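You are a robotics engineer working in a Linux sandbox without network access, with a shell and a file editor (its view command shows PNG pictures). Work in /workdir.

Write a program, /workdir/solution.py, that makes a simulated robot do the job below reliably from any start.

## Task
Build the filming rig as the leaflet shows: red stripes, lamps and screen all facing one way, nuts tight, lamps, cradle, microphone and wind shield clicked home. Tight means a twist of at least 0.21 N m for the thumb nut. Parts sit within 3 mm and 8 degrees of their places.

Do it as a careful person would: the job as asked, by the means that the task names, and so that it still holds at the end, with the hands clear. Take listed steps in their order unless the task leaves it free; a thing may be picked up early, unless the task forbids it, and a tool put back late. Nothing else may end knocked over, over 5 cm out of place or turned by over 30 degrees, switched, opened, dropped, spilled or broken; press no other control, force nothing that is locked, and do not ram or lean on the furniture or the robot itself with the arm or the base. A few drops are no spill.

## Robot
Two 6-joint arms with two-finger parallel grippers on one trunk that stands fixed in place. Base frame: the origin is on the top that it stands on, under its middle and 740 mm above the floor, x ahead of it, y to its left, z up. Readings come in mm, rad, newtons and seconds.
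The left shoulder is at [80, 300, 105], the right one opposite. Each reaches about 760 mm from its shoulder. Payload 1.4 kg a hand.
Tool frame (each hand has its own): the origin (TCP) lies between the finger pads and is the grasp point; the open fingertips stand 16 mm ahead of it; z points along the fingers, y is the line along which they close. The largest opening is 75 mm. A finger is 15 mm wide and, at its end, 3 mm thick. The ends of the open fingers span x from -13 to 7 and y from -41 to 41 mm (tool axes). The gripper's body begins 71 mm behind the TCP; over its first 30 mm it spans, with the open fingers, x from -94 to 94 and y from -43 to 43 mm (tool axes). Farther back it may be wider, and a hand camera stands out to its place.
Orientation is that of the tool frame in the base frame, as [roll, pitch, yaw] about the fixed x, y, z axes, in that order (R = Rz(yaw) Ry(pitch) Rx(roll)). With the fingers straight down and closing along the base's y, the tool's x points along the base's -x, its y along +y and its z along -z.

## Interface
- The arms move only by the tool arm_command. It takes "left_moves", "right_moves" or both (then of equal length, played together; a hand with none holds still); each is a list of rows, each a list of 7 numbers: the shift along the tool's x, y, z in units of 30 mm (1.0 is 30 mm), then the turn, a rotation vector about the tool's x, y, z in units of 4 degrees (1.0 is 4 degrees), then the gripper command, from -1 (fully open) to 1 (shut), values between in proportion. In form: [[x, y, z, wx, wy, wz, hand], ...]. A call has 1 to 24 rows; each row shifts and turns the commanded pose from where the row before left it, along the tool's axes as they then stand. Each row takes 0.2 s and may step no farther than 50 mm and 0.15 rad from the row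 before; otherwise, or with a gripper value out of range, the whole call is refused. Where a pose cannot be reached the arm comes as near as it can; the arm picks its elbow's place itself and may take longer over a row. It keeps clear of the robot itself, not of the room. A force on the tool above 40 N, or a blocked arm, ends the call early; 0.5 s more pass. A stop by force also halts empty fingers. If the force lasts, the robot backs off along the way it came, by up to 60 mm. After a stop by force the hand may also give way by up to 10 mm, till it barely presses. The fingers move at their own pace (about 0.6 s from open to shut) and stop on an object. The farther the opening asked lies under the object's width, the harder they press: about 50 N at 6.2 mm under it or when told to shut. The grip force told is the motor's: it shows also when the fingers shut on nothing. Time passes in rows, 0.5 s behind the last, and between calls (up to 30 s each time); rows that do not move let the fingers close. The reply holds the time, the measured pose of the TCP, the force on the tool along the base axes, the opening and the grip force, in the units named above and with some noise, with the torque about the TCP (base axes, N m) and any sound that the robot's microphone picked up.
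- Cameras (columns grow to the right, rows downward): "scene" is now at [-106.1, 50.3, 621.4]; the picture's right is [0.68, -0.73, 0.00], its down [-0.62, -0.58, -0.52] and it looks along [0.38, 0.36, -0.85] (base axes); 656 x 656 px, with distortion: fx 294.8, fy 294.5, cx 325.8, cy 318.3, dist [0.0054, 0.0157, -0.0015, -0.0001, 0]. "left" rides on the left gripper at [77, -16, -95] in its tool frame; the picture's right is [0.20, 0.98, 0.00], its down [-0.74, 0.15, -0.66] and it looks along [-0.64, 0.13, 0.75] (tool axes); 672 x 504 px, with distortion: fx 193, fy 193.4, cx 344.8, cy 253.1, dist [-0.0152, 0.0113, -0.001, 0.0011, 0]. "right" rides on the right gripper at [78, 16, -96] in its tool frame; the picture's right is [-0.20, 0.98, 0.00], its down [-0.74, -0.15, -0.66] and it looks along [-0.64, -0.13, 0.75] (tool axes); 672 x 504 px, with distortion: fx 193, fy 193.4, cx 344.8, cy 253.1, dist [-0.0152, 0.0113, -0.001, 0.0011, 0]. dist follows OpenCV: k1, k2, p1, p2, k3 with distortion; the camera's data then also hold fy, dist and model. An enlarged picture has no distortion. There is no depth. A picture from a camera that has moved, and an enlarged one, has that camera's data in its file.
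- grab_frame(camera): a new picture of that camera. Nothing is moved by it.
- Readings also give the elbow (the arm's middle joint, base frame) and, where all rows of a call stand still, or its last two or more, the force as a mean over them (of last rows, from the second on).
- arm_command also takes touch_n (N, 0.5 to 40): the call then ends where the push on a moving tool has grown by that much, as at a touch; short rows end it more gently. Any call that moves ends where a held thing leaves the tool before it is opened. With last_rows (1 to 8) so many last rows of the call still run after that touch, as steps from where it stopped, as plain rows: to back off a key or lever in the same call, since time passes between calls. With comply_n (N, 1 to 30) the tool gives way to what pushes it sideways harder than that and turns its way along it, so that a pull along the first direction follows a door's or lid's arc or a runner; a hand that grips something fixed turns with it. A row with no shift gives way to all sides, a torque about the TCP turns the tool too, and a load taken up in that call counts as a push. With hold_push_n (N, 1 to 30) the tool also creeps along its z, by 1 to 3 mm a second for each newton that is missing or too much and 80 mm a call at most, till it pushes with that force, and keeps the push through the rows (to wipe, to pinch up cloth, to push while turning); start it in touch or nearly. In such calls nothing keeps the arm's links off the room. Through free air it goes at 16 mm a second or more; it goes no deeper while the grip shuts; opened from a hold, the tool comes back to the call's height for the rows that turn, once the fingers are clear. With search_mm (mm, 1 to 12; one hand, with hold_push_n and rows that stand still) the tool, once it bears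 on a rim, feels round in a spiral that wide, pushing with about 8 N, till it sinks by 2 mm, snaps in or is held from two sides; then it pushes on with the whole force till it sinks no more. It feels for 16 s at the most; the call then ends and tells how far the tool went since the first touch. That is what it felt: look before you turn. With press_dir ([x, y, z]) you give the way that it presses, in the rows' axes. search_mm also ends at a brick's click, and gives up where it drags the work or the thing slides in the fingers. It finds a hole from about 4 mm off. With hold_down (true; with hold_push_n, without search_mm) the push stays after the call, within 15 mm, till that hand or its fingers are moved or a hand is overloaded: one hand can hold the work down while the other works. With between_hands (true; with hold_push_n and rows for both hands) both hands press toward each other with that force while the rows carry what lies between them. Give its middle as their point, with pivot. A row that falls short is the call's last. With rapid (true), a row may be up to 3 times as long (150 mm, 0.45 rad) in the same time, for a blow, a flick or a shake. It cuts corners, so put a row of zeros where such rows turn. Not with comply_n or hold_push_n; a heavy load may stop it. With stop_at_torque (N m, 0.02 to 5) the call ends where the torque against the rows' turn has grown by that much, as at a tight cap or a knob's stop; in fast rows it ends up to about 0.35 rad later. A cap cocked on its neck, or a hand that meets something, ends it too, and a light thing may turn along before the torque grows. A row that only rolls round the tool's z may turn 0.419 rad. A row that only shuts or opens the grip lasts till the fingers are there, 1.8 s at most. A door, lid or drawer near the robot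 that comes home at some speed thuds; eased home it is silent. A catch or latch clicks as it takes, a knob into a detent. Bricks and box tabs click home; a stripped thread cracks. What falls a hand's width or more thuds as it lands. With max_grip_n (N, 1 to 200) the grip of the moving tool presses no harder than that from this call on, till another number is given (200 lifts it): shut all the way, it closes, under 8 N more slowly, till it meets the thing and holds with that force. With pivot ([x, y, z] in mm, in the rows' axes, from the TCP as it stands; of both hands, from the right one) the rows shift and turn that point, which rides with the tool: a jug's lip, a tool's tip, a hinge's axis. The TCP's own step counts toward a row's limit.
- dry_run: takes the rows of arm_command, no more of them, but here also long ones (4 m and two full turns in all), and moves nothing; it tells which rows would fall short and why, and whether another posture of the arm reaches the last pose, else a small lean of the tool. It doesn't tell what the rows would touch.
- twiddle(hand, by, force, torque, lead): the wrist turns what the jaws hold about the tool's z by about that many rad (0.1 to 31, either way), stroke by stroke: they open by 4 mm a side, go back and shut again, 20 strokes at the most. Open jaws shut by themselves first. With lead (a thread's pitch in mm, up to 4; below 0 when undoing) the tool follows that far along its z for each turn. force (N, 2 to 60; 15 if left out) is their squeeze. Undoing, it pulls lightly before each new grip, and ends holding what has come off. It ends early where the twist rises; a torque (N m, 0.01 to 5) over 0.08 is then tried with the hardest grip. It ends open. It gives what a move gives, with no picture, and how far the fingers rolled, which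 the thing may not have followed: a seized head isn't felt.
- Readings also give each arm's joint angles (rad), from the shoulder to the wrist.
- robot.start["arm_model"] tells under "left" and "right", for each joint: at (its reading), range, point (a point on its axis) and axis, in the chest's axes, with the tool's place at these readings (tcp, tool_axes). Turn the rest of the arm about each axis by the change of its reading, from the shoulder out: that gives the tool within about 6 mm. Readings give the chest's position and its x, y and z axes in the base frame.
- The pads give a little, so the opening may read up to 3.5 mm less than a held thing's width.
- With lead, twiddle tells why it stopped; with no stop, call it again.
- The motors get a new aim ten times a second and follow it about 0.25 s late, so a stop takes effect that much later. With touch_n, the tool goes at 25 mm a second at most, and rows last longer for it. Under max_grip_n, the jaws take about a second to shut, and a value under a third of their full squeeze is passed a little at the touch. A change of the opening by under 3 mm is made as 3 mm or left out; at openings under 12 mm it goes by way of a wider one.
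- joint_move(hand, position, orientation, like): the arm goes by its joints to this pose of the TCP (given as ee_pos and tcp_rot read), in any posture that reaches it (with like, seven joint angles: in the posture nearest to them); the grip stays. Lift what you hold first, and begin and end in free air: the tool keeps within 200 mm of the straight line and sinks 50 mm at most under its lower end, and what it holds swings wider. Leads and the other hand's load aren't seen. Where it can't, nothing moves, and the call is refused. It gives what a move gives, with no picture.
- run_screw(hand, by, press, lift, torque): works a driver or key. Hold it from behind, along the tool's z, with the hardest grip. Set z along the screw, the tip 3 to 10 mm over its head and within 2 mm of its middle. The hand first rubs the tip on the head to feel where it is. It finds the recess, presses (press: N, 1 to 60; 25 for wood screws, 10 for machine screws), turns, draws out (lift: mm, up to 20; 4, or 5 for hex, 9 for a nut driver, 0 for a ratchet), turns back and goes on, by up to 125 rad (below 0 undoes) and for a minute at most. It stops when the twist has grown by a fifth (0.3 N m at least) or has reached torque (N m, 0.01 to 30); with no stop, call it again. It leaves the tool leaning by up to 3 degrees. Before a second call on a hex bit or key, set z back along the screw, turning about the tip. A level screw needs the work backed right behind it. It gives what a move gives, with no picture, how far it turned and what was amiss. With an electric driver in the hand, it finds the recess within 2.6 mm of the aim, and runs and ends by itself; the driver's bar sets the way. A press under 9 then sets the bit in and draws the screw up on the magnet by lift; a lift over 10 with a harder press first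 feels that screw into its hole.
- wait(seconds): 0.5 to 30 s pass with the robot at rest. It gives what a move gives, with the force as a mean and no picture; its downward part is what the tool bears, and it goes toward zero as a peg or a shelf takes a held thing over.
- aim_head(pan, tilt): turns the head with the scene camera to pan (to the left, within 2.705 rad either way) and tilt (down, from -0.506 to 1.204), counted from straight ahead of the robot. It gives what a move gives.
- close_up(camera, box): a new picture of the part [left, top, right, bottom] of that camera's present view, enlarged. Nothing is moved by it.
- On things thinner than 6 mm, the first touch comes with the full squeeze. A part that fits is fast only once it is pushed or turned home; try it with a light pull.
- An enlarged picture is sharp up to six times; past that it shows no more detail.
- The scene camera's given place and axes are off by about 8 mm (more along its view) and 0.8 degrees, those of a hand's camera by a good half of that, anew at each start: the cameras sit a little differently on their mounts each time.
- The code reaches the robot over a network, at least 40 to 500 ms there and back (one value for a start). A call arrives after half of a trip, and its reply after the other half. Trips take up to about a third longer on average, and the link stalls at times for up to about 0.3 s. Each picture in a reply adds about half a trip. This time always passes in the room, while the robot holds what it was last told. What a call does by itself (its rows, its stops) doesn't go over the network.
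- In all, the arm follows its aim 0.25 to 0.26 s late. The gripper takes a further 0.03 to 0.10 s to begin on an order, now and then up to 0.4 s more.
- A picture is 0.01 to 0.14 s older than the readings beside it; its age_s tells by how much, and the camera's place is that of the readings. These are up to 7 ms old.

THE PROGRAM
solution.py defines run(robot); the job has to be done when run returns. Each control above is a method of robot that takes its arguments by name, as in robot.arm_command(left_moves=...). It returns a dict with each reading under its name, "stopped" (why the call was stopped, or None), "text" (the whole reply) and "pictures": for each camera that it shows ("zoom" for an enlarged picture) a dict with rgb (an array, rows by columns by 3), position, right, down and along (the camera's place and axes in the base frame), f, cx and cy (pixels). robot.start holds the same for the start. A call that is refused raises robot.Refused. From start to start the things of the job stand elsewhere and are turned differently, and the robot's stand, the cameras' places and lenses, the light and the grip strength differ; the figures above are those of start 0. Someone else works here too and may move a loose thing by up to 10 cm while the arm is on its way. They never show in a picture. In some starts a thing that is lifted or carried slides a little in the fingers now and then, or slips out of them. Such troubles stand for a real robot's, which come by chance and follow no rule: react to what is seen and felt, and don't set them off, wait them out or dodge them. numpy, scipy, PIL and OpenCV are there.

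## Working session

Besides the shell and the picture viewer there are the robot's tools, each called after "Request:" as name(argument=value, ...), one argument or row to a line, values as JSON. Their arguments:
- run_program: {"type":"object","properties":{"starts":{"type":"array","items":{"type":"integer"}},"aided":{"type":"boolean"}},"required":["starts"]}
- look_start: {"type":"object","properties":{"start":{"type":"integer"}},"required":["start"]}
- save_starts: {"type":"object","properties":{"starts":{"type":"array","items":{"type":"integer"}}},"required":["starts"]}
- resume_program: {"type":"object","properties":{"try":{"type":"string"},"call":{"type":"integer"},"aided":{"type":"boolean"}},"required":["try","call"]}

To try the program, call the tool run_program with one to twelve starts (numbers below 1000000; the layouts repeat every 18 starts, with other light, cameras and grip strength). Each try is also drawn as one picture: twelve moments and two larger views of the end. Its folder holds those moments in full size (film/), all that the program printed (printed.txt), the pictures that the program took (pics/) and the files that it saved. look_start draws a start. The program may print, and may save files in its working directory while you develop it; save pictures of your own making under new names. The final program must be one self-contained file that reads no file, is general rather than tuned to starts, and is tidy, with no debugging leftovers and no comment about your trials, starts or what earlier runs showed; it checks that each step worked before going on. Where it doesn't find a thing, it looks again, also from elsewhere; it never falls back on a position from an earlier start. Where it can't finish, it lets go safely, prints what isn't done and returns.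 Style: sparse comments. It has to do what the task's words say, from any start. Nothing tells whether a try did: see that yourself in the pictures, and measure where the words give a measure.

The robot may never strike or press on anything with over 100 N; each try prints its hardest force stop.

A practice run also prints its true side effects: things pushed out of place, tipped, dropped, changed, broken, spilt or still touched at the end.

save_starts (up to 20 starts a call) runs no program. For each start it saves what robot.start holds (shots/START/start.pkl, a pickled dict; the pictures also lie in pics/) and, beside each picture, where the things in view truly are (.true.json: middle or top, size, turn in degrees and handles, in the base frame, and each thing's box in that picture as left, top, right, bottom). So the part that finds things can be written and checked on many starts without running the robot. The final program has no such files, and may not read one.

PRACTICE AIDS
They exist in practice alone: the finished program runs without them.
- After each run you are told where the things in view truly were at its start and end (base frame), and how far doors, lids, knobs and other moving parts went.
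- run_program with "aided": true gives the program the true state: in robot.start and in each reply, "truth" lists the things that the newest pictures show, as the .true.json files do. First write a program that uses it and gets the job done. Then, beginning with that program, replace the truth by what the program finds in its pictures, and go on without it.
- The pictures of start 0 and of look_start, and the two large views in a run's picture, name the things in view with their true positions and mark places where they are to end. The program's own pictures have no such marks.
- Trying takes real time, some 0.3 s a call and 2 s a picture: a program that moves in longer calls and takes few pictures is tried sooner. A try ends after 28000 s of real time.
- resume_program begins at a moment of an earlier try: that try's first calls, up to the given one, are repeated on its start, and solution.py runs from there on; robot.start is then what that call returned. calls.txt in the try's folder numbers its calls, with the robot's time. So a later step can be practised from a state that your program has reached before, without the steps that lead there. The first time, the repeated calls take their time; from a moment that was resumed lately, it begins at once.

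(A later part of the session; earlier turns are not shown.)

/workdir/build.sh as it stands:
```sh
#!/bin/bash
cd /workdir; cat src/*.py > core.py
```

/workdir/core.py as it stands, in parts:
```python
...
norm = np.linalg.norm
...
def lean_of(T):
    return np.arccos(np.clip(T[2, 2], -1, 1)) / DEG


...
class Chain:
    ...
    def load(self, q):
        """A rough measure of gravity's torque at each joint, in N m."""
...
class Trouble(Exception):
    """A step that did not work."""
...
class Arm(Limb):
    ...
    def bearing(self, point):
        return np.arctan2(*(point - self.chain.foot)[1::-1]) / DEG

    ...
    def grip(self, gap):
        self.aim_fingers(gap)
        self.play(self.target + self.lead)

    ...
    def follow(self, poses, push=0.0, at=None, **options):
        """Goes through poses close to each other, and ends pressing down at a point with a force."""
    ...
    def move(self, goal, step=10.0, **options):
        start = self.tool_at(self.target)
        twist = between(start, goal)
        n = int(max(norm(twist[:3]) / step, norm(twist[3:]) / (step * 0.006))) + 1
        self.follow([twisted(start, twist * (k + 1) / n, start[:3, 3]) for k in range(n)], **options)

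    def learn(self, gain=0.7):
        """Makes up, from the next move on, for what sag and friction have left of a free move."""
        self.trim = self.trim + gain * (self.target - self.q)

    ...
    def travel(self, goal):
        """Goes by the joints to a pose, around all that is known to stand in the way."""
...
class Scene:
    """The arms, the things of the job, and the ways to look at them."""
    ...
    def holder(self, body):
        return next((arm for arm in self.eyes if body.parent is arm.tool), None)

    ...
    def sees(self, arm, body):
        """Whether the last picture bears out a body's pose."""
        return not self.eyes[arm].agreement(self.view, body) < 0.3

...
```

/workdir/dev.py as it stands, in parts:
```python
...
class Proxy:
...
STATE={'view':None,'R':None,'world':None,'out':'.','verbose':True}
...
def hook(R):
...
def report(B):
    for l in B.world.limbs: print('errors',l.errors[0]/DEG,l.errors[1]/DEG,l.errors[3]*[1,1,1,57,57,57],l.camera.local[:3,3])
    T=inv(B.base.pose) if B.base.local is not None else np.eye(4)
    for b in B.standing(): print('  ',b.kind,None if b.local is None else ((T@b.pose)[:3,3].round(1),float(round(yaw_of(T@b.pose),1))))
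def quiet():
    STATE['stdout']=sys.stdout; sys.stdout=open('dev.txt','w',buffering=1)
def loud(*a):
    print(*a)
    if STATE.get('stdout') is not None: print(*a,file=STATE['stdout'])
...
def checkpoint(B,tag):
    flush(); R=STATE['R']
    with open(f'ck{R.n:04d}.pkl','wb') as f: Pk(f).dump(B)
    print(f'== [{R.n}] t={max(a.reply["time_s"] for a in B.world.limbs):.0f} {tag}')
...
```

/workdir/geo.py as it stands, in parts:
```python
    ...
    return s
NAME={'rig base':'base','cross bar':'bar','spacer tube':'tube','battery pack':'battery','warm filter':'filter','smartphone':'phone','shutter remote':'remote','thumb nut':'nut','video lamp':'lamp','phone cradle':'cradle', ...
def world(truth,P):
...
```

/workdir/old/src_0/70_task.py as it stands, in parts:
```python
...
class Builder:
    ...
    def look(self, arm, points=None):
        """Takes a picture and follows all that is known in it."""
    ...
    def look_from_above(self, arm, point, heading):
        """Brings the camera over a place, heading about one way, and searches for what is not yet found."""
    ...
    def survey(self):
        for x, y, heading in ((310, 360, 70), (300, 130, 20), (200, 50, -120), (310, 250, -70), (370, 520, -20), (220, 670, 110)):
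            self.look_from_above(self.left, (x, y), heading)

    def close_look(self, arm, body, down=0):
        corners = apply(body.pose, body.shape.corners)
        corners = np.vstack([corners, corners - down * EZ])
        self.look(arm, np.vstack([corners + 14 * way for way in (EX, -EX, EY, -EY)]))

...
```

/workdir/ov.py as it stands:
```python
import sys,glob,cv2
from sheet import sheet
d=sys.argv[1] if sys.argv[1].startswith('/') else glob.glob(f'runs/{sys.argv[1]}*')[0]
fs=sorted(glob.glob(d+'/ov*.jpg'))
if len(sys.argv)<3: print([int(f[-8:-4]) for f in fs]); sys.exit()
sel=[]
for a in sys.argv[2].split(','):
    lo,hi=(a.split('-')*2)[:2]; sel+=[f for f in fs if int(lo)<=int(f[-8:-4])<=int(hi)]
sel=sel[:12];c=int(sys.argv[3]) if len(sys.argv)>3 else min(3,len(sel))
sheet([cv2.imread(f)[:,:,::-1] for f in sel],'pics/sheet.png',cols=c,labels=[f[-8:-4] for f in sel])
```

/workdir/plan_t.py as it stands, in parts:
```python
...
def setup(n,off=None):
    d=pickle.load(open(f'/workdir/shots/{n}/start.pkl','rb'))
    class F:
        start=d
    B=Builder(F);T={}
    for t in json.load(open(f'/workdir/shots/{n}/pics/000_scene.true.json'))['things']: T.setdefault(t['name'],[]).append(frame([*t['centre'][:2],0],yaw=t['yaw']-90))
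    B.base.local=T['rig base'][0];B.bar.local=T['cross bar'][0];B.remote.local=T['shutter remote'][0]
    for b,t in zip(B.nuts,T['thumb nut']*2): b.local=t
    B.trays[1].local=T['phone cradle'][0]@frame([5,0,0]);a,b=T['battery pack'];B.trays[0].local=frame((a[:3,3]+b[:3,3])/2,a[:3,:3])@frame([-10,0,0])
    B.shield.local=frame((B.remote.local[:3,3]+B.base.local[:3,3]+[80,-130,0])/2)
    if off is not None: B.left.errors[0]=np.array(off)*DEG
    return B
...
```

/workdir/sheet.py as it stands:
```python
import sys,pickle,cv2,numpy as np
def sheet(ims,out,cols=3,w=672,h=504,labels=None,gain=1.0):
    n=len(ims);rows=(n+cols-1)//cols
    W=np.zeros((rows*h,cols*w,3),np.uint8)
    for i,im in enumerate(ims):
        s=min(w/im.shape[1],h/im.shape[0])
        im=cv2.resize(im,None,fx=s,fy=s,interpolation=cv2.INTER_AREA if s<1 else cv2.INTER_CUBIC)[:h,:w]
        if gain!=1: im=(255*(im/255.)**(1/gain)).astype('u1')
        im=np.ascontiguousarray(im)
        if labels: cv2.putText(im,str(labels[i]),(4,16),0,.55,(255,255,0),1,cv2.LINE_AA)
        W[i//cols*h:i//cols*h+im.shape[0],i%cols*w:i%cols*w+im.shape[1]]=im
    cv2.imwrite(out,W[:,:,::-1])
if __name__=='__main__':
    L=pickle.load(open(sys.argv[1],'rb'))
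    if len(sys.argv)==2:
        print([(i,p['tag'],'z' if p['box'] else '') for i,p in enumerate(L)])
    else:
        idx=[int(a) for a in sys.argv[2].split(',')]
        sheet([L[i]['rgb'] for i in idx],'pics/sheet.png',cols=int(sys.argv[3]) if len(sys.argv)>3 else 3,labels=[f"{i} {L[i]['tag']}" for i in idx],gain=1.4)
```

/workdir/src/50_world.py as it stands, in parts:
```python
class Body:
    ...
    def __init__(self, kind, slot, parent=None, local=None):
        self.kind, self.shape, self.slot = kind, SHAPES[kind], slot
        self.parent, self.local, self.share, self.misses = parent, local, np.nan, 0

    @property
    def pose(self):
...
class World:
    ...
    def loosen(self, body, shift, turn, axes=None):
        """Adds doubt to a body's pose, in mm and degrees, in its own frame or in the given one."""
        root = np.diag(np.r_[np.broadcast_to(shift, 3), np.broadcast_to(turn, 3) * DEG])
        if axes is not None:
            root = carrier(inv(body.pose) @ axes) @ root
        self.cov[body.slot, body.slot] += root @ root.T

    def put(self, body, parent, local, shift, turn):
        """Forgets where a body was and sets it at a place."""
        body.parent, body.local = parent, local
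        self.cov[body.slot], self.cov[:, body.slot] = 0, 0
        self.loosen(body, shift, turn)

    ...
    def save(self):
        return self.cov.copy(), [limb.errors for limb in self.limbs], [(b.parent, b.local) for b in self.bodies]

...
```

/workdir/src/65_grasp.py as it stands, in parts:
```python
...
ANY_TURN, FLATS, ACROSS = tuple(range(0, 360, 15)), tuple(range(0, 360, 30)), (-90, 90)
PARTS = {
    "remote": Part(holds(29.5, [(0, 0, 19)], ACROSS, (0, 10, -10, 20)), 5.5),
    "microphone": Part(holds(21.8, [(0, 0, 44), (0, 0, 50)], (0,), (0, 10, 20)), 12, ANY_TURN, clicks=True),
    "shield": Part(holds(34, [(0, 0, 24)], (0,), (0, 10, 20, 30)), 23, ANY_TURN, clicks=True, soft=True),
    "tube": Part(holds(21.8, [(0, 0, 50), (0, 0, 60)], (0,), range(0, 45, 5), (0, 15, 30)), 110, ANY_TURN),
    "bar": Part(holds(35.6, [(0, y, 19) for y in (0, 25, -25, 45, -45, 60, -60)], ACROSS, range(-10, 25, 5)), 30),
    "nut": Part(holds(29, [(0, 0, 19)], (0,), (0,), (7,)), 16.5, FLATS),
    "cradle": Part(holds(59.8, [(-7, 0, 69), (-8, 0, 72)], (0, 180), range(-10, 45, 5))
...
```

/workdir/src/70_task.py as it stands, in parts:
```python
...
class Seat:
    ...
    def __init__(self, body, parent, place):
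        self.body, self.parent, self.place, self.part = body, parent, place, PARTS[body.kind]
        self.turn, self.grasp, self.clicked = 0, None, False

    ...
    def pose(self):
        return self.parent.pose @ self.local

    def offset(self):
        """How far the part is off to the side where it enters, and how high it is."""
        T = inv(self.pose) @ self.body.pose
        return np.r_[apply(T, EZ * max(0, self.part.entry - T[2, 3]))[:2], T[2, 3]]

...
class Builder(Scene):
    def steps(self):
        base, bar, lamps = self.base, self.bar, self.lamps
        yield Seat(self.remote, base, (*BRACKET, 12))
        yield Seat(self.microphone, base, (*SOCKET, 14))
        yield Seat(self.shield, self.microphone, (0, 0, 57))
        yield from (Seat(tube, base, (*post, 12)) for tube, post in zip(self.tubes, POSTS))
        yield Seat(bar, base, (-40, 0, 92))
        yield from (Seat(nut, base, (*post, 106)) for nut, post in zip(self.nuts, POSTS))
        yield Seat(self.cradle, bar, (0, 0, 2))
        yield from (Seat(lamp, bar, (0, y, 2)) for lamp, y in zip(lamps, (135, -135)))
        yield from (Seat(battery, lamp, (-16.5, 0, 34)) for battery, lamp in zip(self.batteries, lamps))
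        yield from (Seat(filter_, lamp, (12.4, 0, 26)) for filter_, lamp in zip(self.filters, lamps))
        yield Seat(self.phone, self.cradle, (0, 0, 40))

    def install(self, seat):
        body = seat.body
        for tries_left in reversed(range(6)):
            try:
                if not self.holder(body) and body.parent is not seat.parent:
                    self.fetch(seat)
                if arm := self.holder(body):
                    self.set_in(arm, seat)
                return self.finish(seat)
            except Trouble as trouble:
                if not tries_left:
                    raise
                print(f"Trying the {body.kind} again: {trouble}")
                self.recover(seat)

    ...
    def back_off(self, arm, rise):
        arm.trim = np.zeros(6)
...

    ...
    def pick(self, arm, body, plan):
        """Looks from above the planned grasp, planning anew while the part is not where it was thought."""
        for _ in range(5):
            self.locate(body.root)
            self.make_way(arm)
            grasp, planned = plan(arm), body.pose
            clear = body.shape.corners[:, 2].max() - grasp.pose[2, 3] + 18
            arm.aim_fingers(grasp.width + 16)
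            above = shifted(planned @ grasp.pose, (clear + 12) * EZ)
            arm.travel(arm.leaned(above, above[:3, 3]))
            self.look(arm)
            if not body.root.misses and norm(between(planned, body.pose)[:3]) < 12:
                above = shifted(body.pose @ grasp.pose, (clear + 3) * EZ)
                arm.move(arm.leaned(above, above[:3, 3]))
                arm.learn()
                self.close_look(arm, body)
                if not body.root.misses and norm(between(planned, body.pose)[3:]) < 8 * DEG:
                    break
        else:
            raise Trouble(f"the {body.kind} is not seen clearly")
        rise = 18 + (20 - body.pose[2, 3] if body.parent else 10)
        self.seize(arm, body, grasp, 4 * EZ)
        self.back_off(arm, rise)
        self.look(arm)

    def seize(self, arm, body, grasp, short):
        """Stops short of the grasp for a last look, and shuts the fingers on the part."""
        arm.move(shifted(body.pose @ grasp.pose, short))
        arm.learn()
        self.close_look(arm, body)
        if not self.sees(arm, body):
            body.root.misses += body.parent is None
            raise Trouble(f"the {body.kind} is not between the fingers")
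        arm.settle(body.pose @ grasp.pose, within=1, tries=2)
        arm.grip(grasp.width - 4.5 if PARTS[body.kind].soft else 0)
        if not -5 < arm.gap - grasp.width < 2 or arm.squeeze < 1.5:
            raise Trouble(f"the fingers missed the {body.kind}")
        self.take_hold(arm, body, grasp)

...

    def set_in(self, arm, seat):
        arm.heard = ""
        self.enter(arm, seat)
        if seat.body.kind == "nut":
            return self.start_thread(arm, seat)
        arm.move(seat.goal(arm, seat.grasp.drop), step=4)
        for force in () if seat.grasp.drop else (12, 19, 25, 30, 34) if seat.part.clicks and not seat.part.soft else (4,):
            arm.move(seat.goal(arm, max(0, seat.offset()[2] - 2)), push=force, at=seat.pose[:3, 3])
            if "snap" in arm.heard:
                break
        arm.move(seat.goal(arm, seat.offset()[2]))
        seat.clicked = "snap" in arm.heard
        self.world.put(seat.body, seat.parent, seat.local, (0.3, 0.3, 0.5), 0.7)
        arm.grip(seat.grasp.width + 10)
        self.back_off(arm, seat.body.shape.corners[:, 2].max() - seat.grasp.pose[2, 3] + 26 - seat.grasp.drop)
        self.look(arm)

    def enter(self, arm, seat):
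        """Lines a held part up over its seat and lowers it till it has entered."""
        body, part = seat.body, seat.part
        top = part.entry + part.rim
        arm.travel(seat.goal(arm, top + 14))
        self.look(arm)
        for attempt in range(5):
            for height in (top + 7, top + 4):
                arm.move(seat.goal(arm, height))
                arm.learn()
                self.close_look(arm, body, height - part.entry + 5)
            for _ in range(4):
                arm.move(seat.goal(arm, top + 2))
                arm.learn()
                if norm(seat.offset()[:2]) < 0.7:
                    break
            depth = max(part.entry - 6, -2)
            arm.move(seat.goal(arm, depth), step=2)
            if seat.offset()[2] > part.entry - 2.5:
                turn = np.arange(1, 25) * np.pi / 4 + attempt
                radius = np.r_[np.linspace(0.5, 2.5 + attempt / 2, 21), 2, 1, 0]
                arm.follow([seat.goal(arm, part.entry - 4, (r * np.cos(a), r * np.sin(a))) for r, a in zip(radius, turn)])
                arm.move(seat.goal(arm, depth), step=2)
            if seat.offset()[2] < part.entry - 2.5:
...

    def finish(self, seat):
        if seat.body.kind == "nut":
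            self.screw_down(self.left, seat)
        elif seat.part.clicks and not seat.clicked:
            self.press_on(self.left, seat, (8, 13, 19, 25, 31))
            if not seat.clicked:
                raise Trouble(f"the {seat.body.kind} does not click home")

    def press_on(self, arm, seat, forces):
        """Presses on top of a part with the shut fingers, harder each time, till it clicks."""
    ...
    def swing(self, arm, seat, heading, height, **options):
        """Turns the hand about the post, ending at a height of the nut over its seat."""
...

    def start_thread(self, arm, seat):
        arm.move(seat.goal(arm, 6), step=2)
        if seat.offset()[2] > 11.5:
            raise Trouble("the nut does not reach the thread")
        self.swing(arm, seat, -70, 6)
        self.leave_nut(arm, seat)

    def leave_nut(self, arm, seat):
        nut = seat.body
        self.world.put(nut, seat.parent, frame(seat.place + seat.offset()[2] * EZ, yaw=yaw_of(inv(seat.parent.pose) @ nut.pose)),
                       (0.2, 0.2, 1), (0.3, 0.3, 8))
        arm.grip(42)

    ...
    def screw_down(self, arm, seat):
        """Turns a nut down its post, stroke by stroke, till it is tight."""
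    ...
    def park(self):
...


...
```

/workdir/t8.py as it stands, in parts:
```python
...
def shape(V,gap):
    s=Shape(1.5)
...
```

```bash
cd /workdir && python3 ov.py 022_start2 180,182,190,200,202,204 3 && python3 ov.py 022_start2 | cut -c1-700
```

```text
[2, 4, 7, 9, 11, 14, 17, 19, 21, 25, 28, 30, 32, 40, 43, 45, 47, 51, 53, 55, 57, 66, 68, 70, 72, 78, 80, 82, 86, 88, 90, 92, 101, 109, 111, 113, 115, 120, 124, 126, 128, 137, 140, 142, 144, 149, 151, 153, 155, 164, 168, 170, 172, 176, 178, 180, 182, 190, 193, 195, 197, 201, 204, 206, 208, 214, 216, 225, 227, 236, 238, 245, 247, 255, 257, 259, 265, 267, 274, 276, 282, 284, 291, 293, 301, 303, 305, 311, 313, 319, 321, 327, 329, 335, 337, 345, 347, 349, 355, 357, 366, 368, 374, 376, 383, 385, 392, 394, 396, 402, 404, 413, 415, 421, 423, 429, 431, 433, 440, 442, 448, 450, 456, 458, 465, 467]
```

View /workdir/pics/sheet.png

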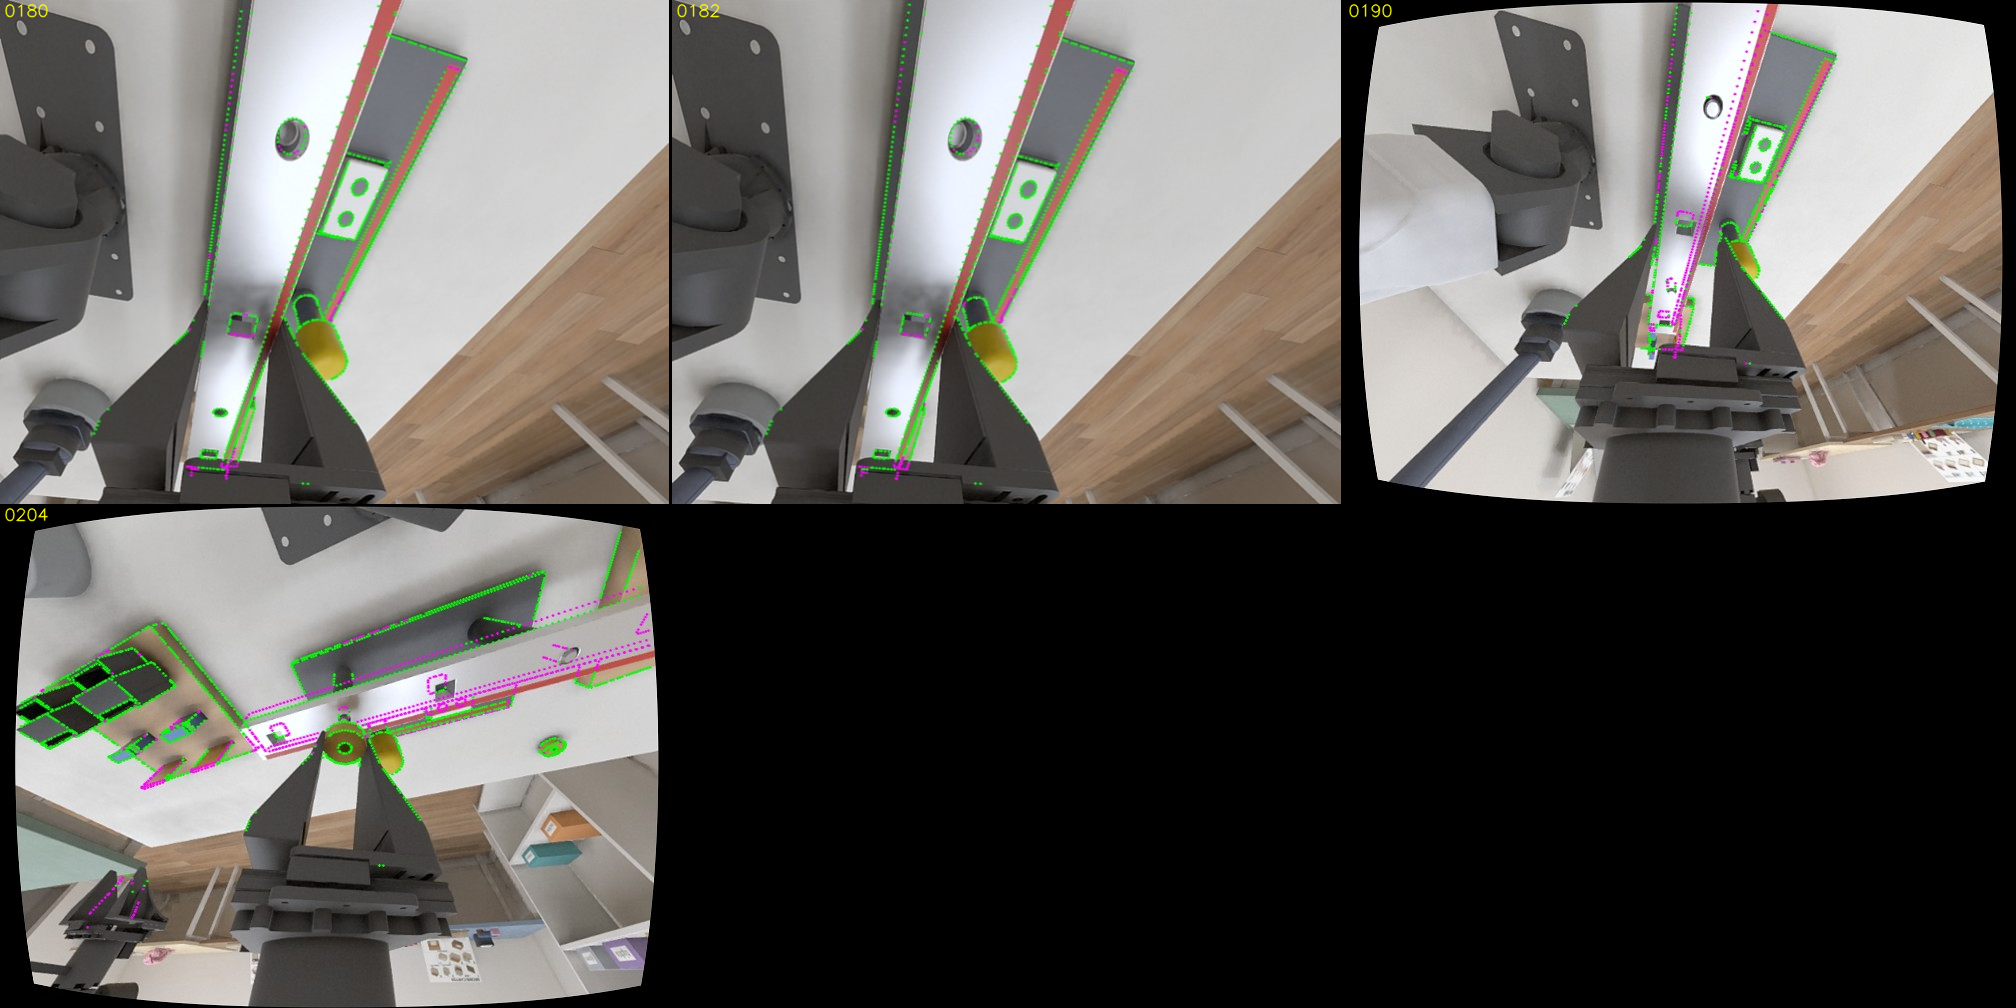

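```bash
cd /workdir
grep -h -B7 "SOUND" runs/022_start[234]/dev.txt | grep -v " fit " | grep -v press_on | cut -c1-130 | head -24
python3 - <<'EOF'
p='src/70_task.py'; s=open(p).read()
a=s.index('    def set_in(self'); b=s.index('    def finish(self')
s=s[:a]+'''    def set_in(self, arm, seat):
        body, part, grasp = seat.body, seat.part, seat.grasp
        arm.heard = ""
        arm.travel(seat.goal(arm, part.entry + part.rim + 14))
        self.look(arm)
        for attempt in range(5):
            self.line_up(arm, seat)
            if self.lower(arm, seat, 2.5 + attempt / 2):
                break
        else:
            raise Trouble(f"the {body.kind} does not go in")
        if body.kind == "nut":
            self.swing(arm, seat, -70, 6)
            return self.leave_nut(arm, seat)
        for force in () if grasp.drop else (12, 19, 25, 30, 34) if part.clicks and not part.soft else (4,):
            arm.move(seat.goal(arm, max(0, seat.offset()[2] - 2)), push=force, at=seat.pose[:3, 3])
            if "snap" in arm.heard:
                break
        arm.move(seat.goal(arm, seat.offset()[2]))
        seat.clicked = "snap" in arm.heard
        self.world.put(body, seat.parent, seat.local, (0.3, 0.3, 0.5), 0.7)
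        arm.grip(grasp.width + 10)
        self.back_off(arm, body.top - grasp.pose[2, 3] + 26 - grasp.drop)
        self.look(arm)

    def line_up(self, arm, seat):
        top = seat.part.entry + seat.part.rim
        for height in (top + 7, top + 4):
            arm.move(seat.goal(arm, height), step=6)
            arm.learn()
            self.close_look(arm, seat.body, height - seat.part.entry + 5)
        for _ in range(4):
            arm.move(seat.goal(arm, top + 2))
            arm.learn()
            if norm(seat.offset()[:2]) < 0.7:
                break

    def lower(self, arm, seat, reach):
        """Lowers a part step by step, feeling round in a spiral wherever it is held up."""
        end = seat.grasp.drop + 2 * seat.part.clicks
        while (height := seat.offset()[2]) > end + 3:
            goal = max(end - 2, height - 11)
            arm.move(seat.goal(arm, goal), step=2.5)
            if (height := seat.offset()[2]) > max(goal + 4, end + 3):
                turn = np.arange(1, 25) * np.pi / 4 + 2 * reach
                spiral = np.r_[np.linspace(0.5, reach, 21), 2, 1, 0] * [np.cos(turn), np.sin(turn)]
                arm.follow([seat.goal(arm, height - 4, aside) for aside in spiral.T])
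                arm.move(seat.goal(arm, max(end - 2, height - 7)), step=2.5)
                if seat.offset()[2] > max(height - 2.5, end + 3):
                    return False
        return True

    def inspect(self, arm, seat):
        """Sees that a part is home."""
        body = seat.body
        self.world.loosen(body, (0.8, 0.8, 6), (1.5, 1.5, 0))
        self.close_look(arm, body, -8)
        print("INSPECT", body.kind, seat.offset().round(1), round(lean_of(body.pose), 1))
        if not self.sees(arm, body) or seat.offset()[2] > 3:
            raise Trouble(f"the {body.kind} is not home")
        self.world.put(body, seat.parent, seat.local, (0.3, 0.3, 0.3), 0.7)

'''+s[b:]
s=s.replace('''        if seat.body.kind == "nut":
            self.screw_down(self.left, seat)
        elif seat.part.clicks and not seat.clicked:
            self.press_on(self.left, seat, (8, 13, 19, 25, 31))
            if not seat.clicked:
                raise Trouble(f"the {seat.body.kind} does not click home")
''','''        if seat.body.kind == "nut":
            return self.screw_down(seat.arm, seat)
        if seat.part.clicks and not seat.clicked:
            self.press_on(seat.arm, seat, (8, 13, 19, 25, 31))
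            if not seat.clicked:
                raise Trouble(f"the {seat.body.kind} does not click home")
        with suppress(Trouble): self.inspect(seat.arm, seat)
''')
s=s.replace("self.turn, self.grasp, self.clicked = 0, None, False","self.turn, self.arm, self.grasp, self.clicked = 0, None, None, False")
s=s.replace("                    self.set_in(arm, seat)\n","                    seat.arm = arm\n                    self.set_in(arm, seat)\n")
a=s.index('    def start_thread('); b=s.index('    def leave_nut(')
s=s[:a]+s[b:]
s=s.replace("arm.grip(grasp.width - 4.5 if PARTS[body.kind].soft else 0)\n        if not -5 < arm.gap - grasp.width < 2 or arm.squeeze < 1.5:",
 "give = 8 * PARTS[body.kind].soft\n        arm.grip(grasp.width - give if give else 0)\n        if not -4 - give < arm.gap - grasp.width < 2 or arm.squeeze < 1.5:")
s=s.replace("seat.body.shape.corners[:, 2].max()","seat.body.top").replace("body.shape.corners[:, 2].max()","body.top")
open(p,'w').write(s)
p='src/50_world.py'; s=open(p).read()
s=s.replace("        self.parent, self.local, self.share, self.misses = parent, local, np.nan, 0\n","        self.parent, self.local, self.share, self.misses = parent, local, np.nan, 0\n        self.top = self.shape.corners[:, 2].max()\n")
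open(p,'w').write(s)
p='src/65_grasp.py'; s=open(p).read()
s=s.replace("(0,), (0,), (7,)), 16.5, FLATS)","(0,), (0,), (8,)), 16.5, FLATS)")
open(p,'w').write(s)
EOF
./build.sh
cat > solution.py <<'EOF'
import sys; sys.path.insert(0,'/workdir')
from dev import *
NAMES={'remote':'shutter remote','microphone':'stick microphone','shield':'wind shield','tube':'spacer tube','bar':'cross bar','nut':'thumb nut','cradle':'phone cradle','lamp':'video lamp','battery':'battery pack','filter':'warm filter','phone':'smartphone'}
def run(robot):
    quiet(); R=Proxy(robot); hook(R); t0=time.time(); lost=[]
    try:
        B=Builder(R); B.survey(); report(B); checkpoint(B,'survey')
        for k,seat in enumerate(B.steps()):
            STATE['seat']=seat
            if seat.parent in lost or B.bar in lost: lost.append(seat.body); continue
            try: B.install(seat); checkpoint(B,f'{k} {seat.body.kind} done')
            except Trouble as e:
                if 'slipped' not in str(e): raise
                b=seat.body; a=B.holder(b); at=b.pose; checkpoint(B,f'{k} {b.kind} SLIP')
                B.world.put(b,None,None,0,0); B.back_off(a,30); a.grip(60); 
                B.standing=lambda f=Scene.standing: [x for x in f(B) if x not in lost]
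                lost.append(b); B.look_from_above(a,*at[:2,3],a.bearing(at[:3,3]))
                loud('SLIP',k,b.kind,R.n,at[:3,3].round(),[(t['centre'],t.get('size'),t['yaw']) for t in R.last_truth if t['name']==NAMES[b.kind]])
                del B.standing; B.world.bodies=[x for x in B.world.bodies if x is not b]
        B.park(); report(B); loud('finished')
    except Exception:
        loud(traceback.format_exc()[-200:])
    loud('calls',R.n,'pics',R.npic,'real',round(time.time()-t0))
    save(R)
EOF
python3 -c "
import pickle;s,l=pickle.load(open('runs/022_start8/log.pkl','rb'));print(s['truth'][:2])"
```

```text
  [56] t128 enter/move/follow at [246. 247.  73.] F [2. 1. 1.] gap 20.6 58.3 OFF [-0.4 -0.3 16.3] [-0.1  0.1  0.1]
  [58] t129 enter/move/follow at [246. 246.  69.] F [0. 0. 1.] gap 20.6 59.1 OFF [-0.1 -0.6 13.1] [-0.  -0.1 -0.2]
  [59] t131 enter/move/follow at [246. 247.  63.] F [ 0. -0.  0.] gap 20.6 58.9 OFF [-0.4 -0.2  6.5] [ 0.1 -0.  -0.1]
  [60] t132 set_in/move/follow at [247. 246.  58.] F [ 0. -1.  4.] gap 20.6 59.1 OFF [ 0.5 -0.3  1.9] [ 0.1 -0.1 -0.2]
  [61] t133 set_in/move/follow at [247. 247.  57.] F [ 0.  0. 13.] gap 20.6 58.5 OFF [0.4 0.2 0.8] [ 0.1 -0.1 -0.1]
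   [62] SOUND heard snap
--
  [100] t183 back_off/move/follow at [248. 246. 138.] F [-1.  0. -1.] gap 43.9 0.0
  [103] t186 settle/move/follow at [246. 247. 136.] F [ 1. -0.  1.] gap 7.8 0.1
   [107] SOUND heard snap
--
  [60] t117 enter/move/follow at [270. 345.  72.] F [-0.  0.  1.] gap 20.8 59.1 OFF [-0.7 -0.  14.4] [-0.2 -0.  -0.1]
  [61] t118 enter/move/follow at [270. 344.  72.] F [ 1.  0. -0.] gap 20.8 58.8 OFF [-0.3 -0.2 14.5] [-0.2 -0.  -0.1]
  [62] t120 enter/move/follow at [270. 343.  64.] F [-2.  0.  2.] gap 20.5 59.1 OFF [0.5 0.2 6.7] [ 0.1  0.1 -0.3]
  [63] t120 set_in/move/follow at [270. 344.  59.] F [ 0. -0.  3.] gap 20.5 58.4 OFF [0.3 0.1 1.4] [ 0.1  0.1 -0.2]
  [64] t122 set_in/move/follow at [270. 343.  58.] F [ 0.  0. 14.] gap 20.5 59.2 OFF [0.6 0.4 0.5] [ 0.1  0.1 -0.3]
   [65] SOUND heard snap
--
  [57] t107 enter/move/follow at [280. 300.  72.] F [1. 0. 0.] gap 20.5 51.4 OFF [ 0.7 -0.2 14. ] [-0.1 -0.1  0. ]
  [58] t108 enter/move/follow at [279. 300.  72.] F [ 1.  0. -0.] gap 20.5 50.8 OFF [ 0.3 -0.1 14.1] [ 0. -0. -0.]
  [59] t110 enter/move/follow at [279. 301.  64.] F [-0.  0.  0.] gap 20.5 50.9 OFF [ 0.  -0.   5.8] [0.1 0.1 0. ]
  [60] t111 set_in/move/follow at [279. 300.  60.] F [ 1. -0.  4.] gap 20.5 50.7 OFF [ 0.1 -0.4  2.2] [0.1 0.  0. ]
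  [61] t112 set_in/move/follow at [280. 301.  59.] F [ 1. -0. 15.] gap 20.5 51.5 OFF [-0.   0.7  1.5] [0.1 0.1 0.2]
   [62] SOUND heard snap
[{'name': 'rig base', 'centre': [240.0, 400.0, 61.0], 'size': [260.0, 140.0, 122.0], 'yaw': 90.0, 'tilt': 0, 'foot_top_z': [0.0, 122.0]}, {'name': 'cross bar', 'centre': [425.0, 402.0, 7.0], 'size': [320.0, 36.0, 14.0], 'yaw': 85.0, 'tilt': 0, 'foot_top_z': [0.0, 14.0]}]
```

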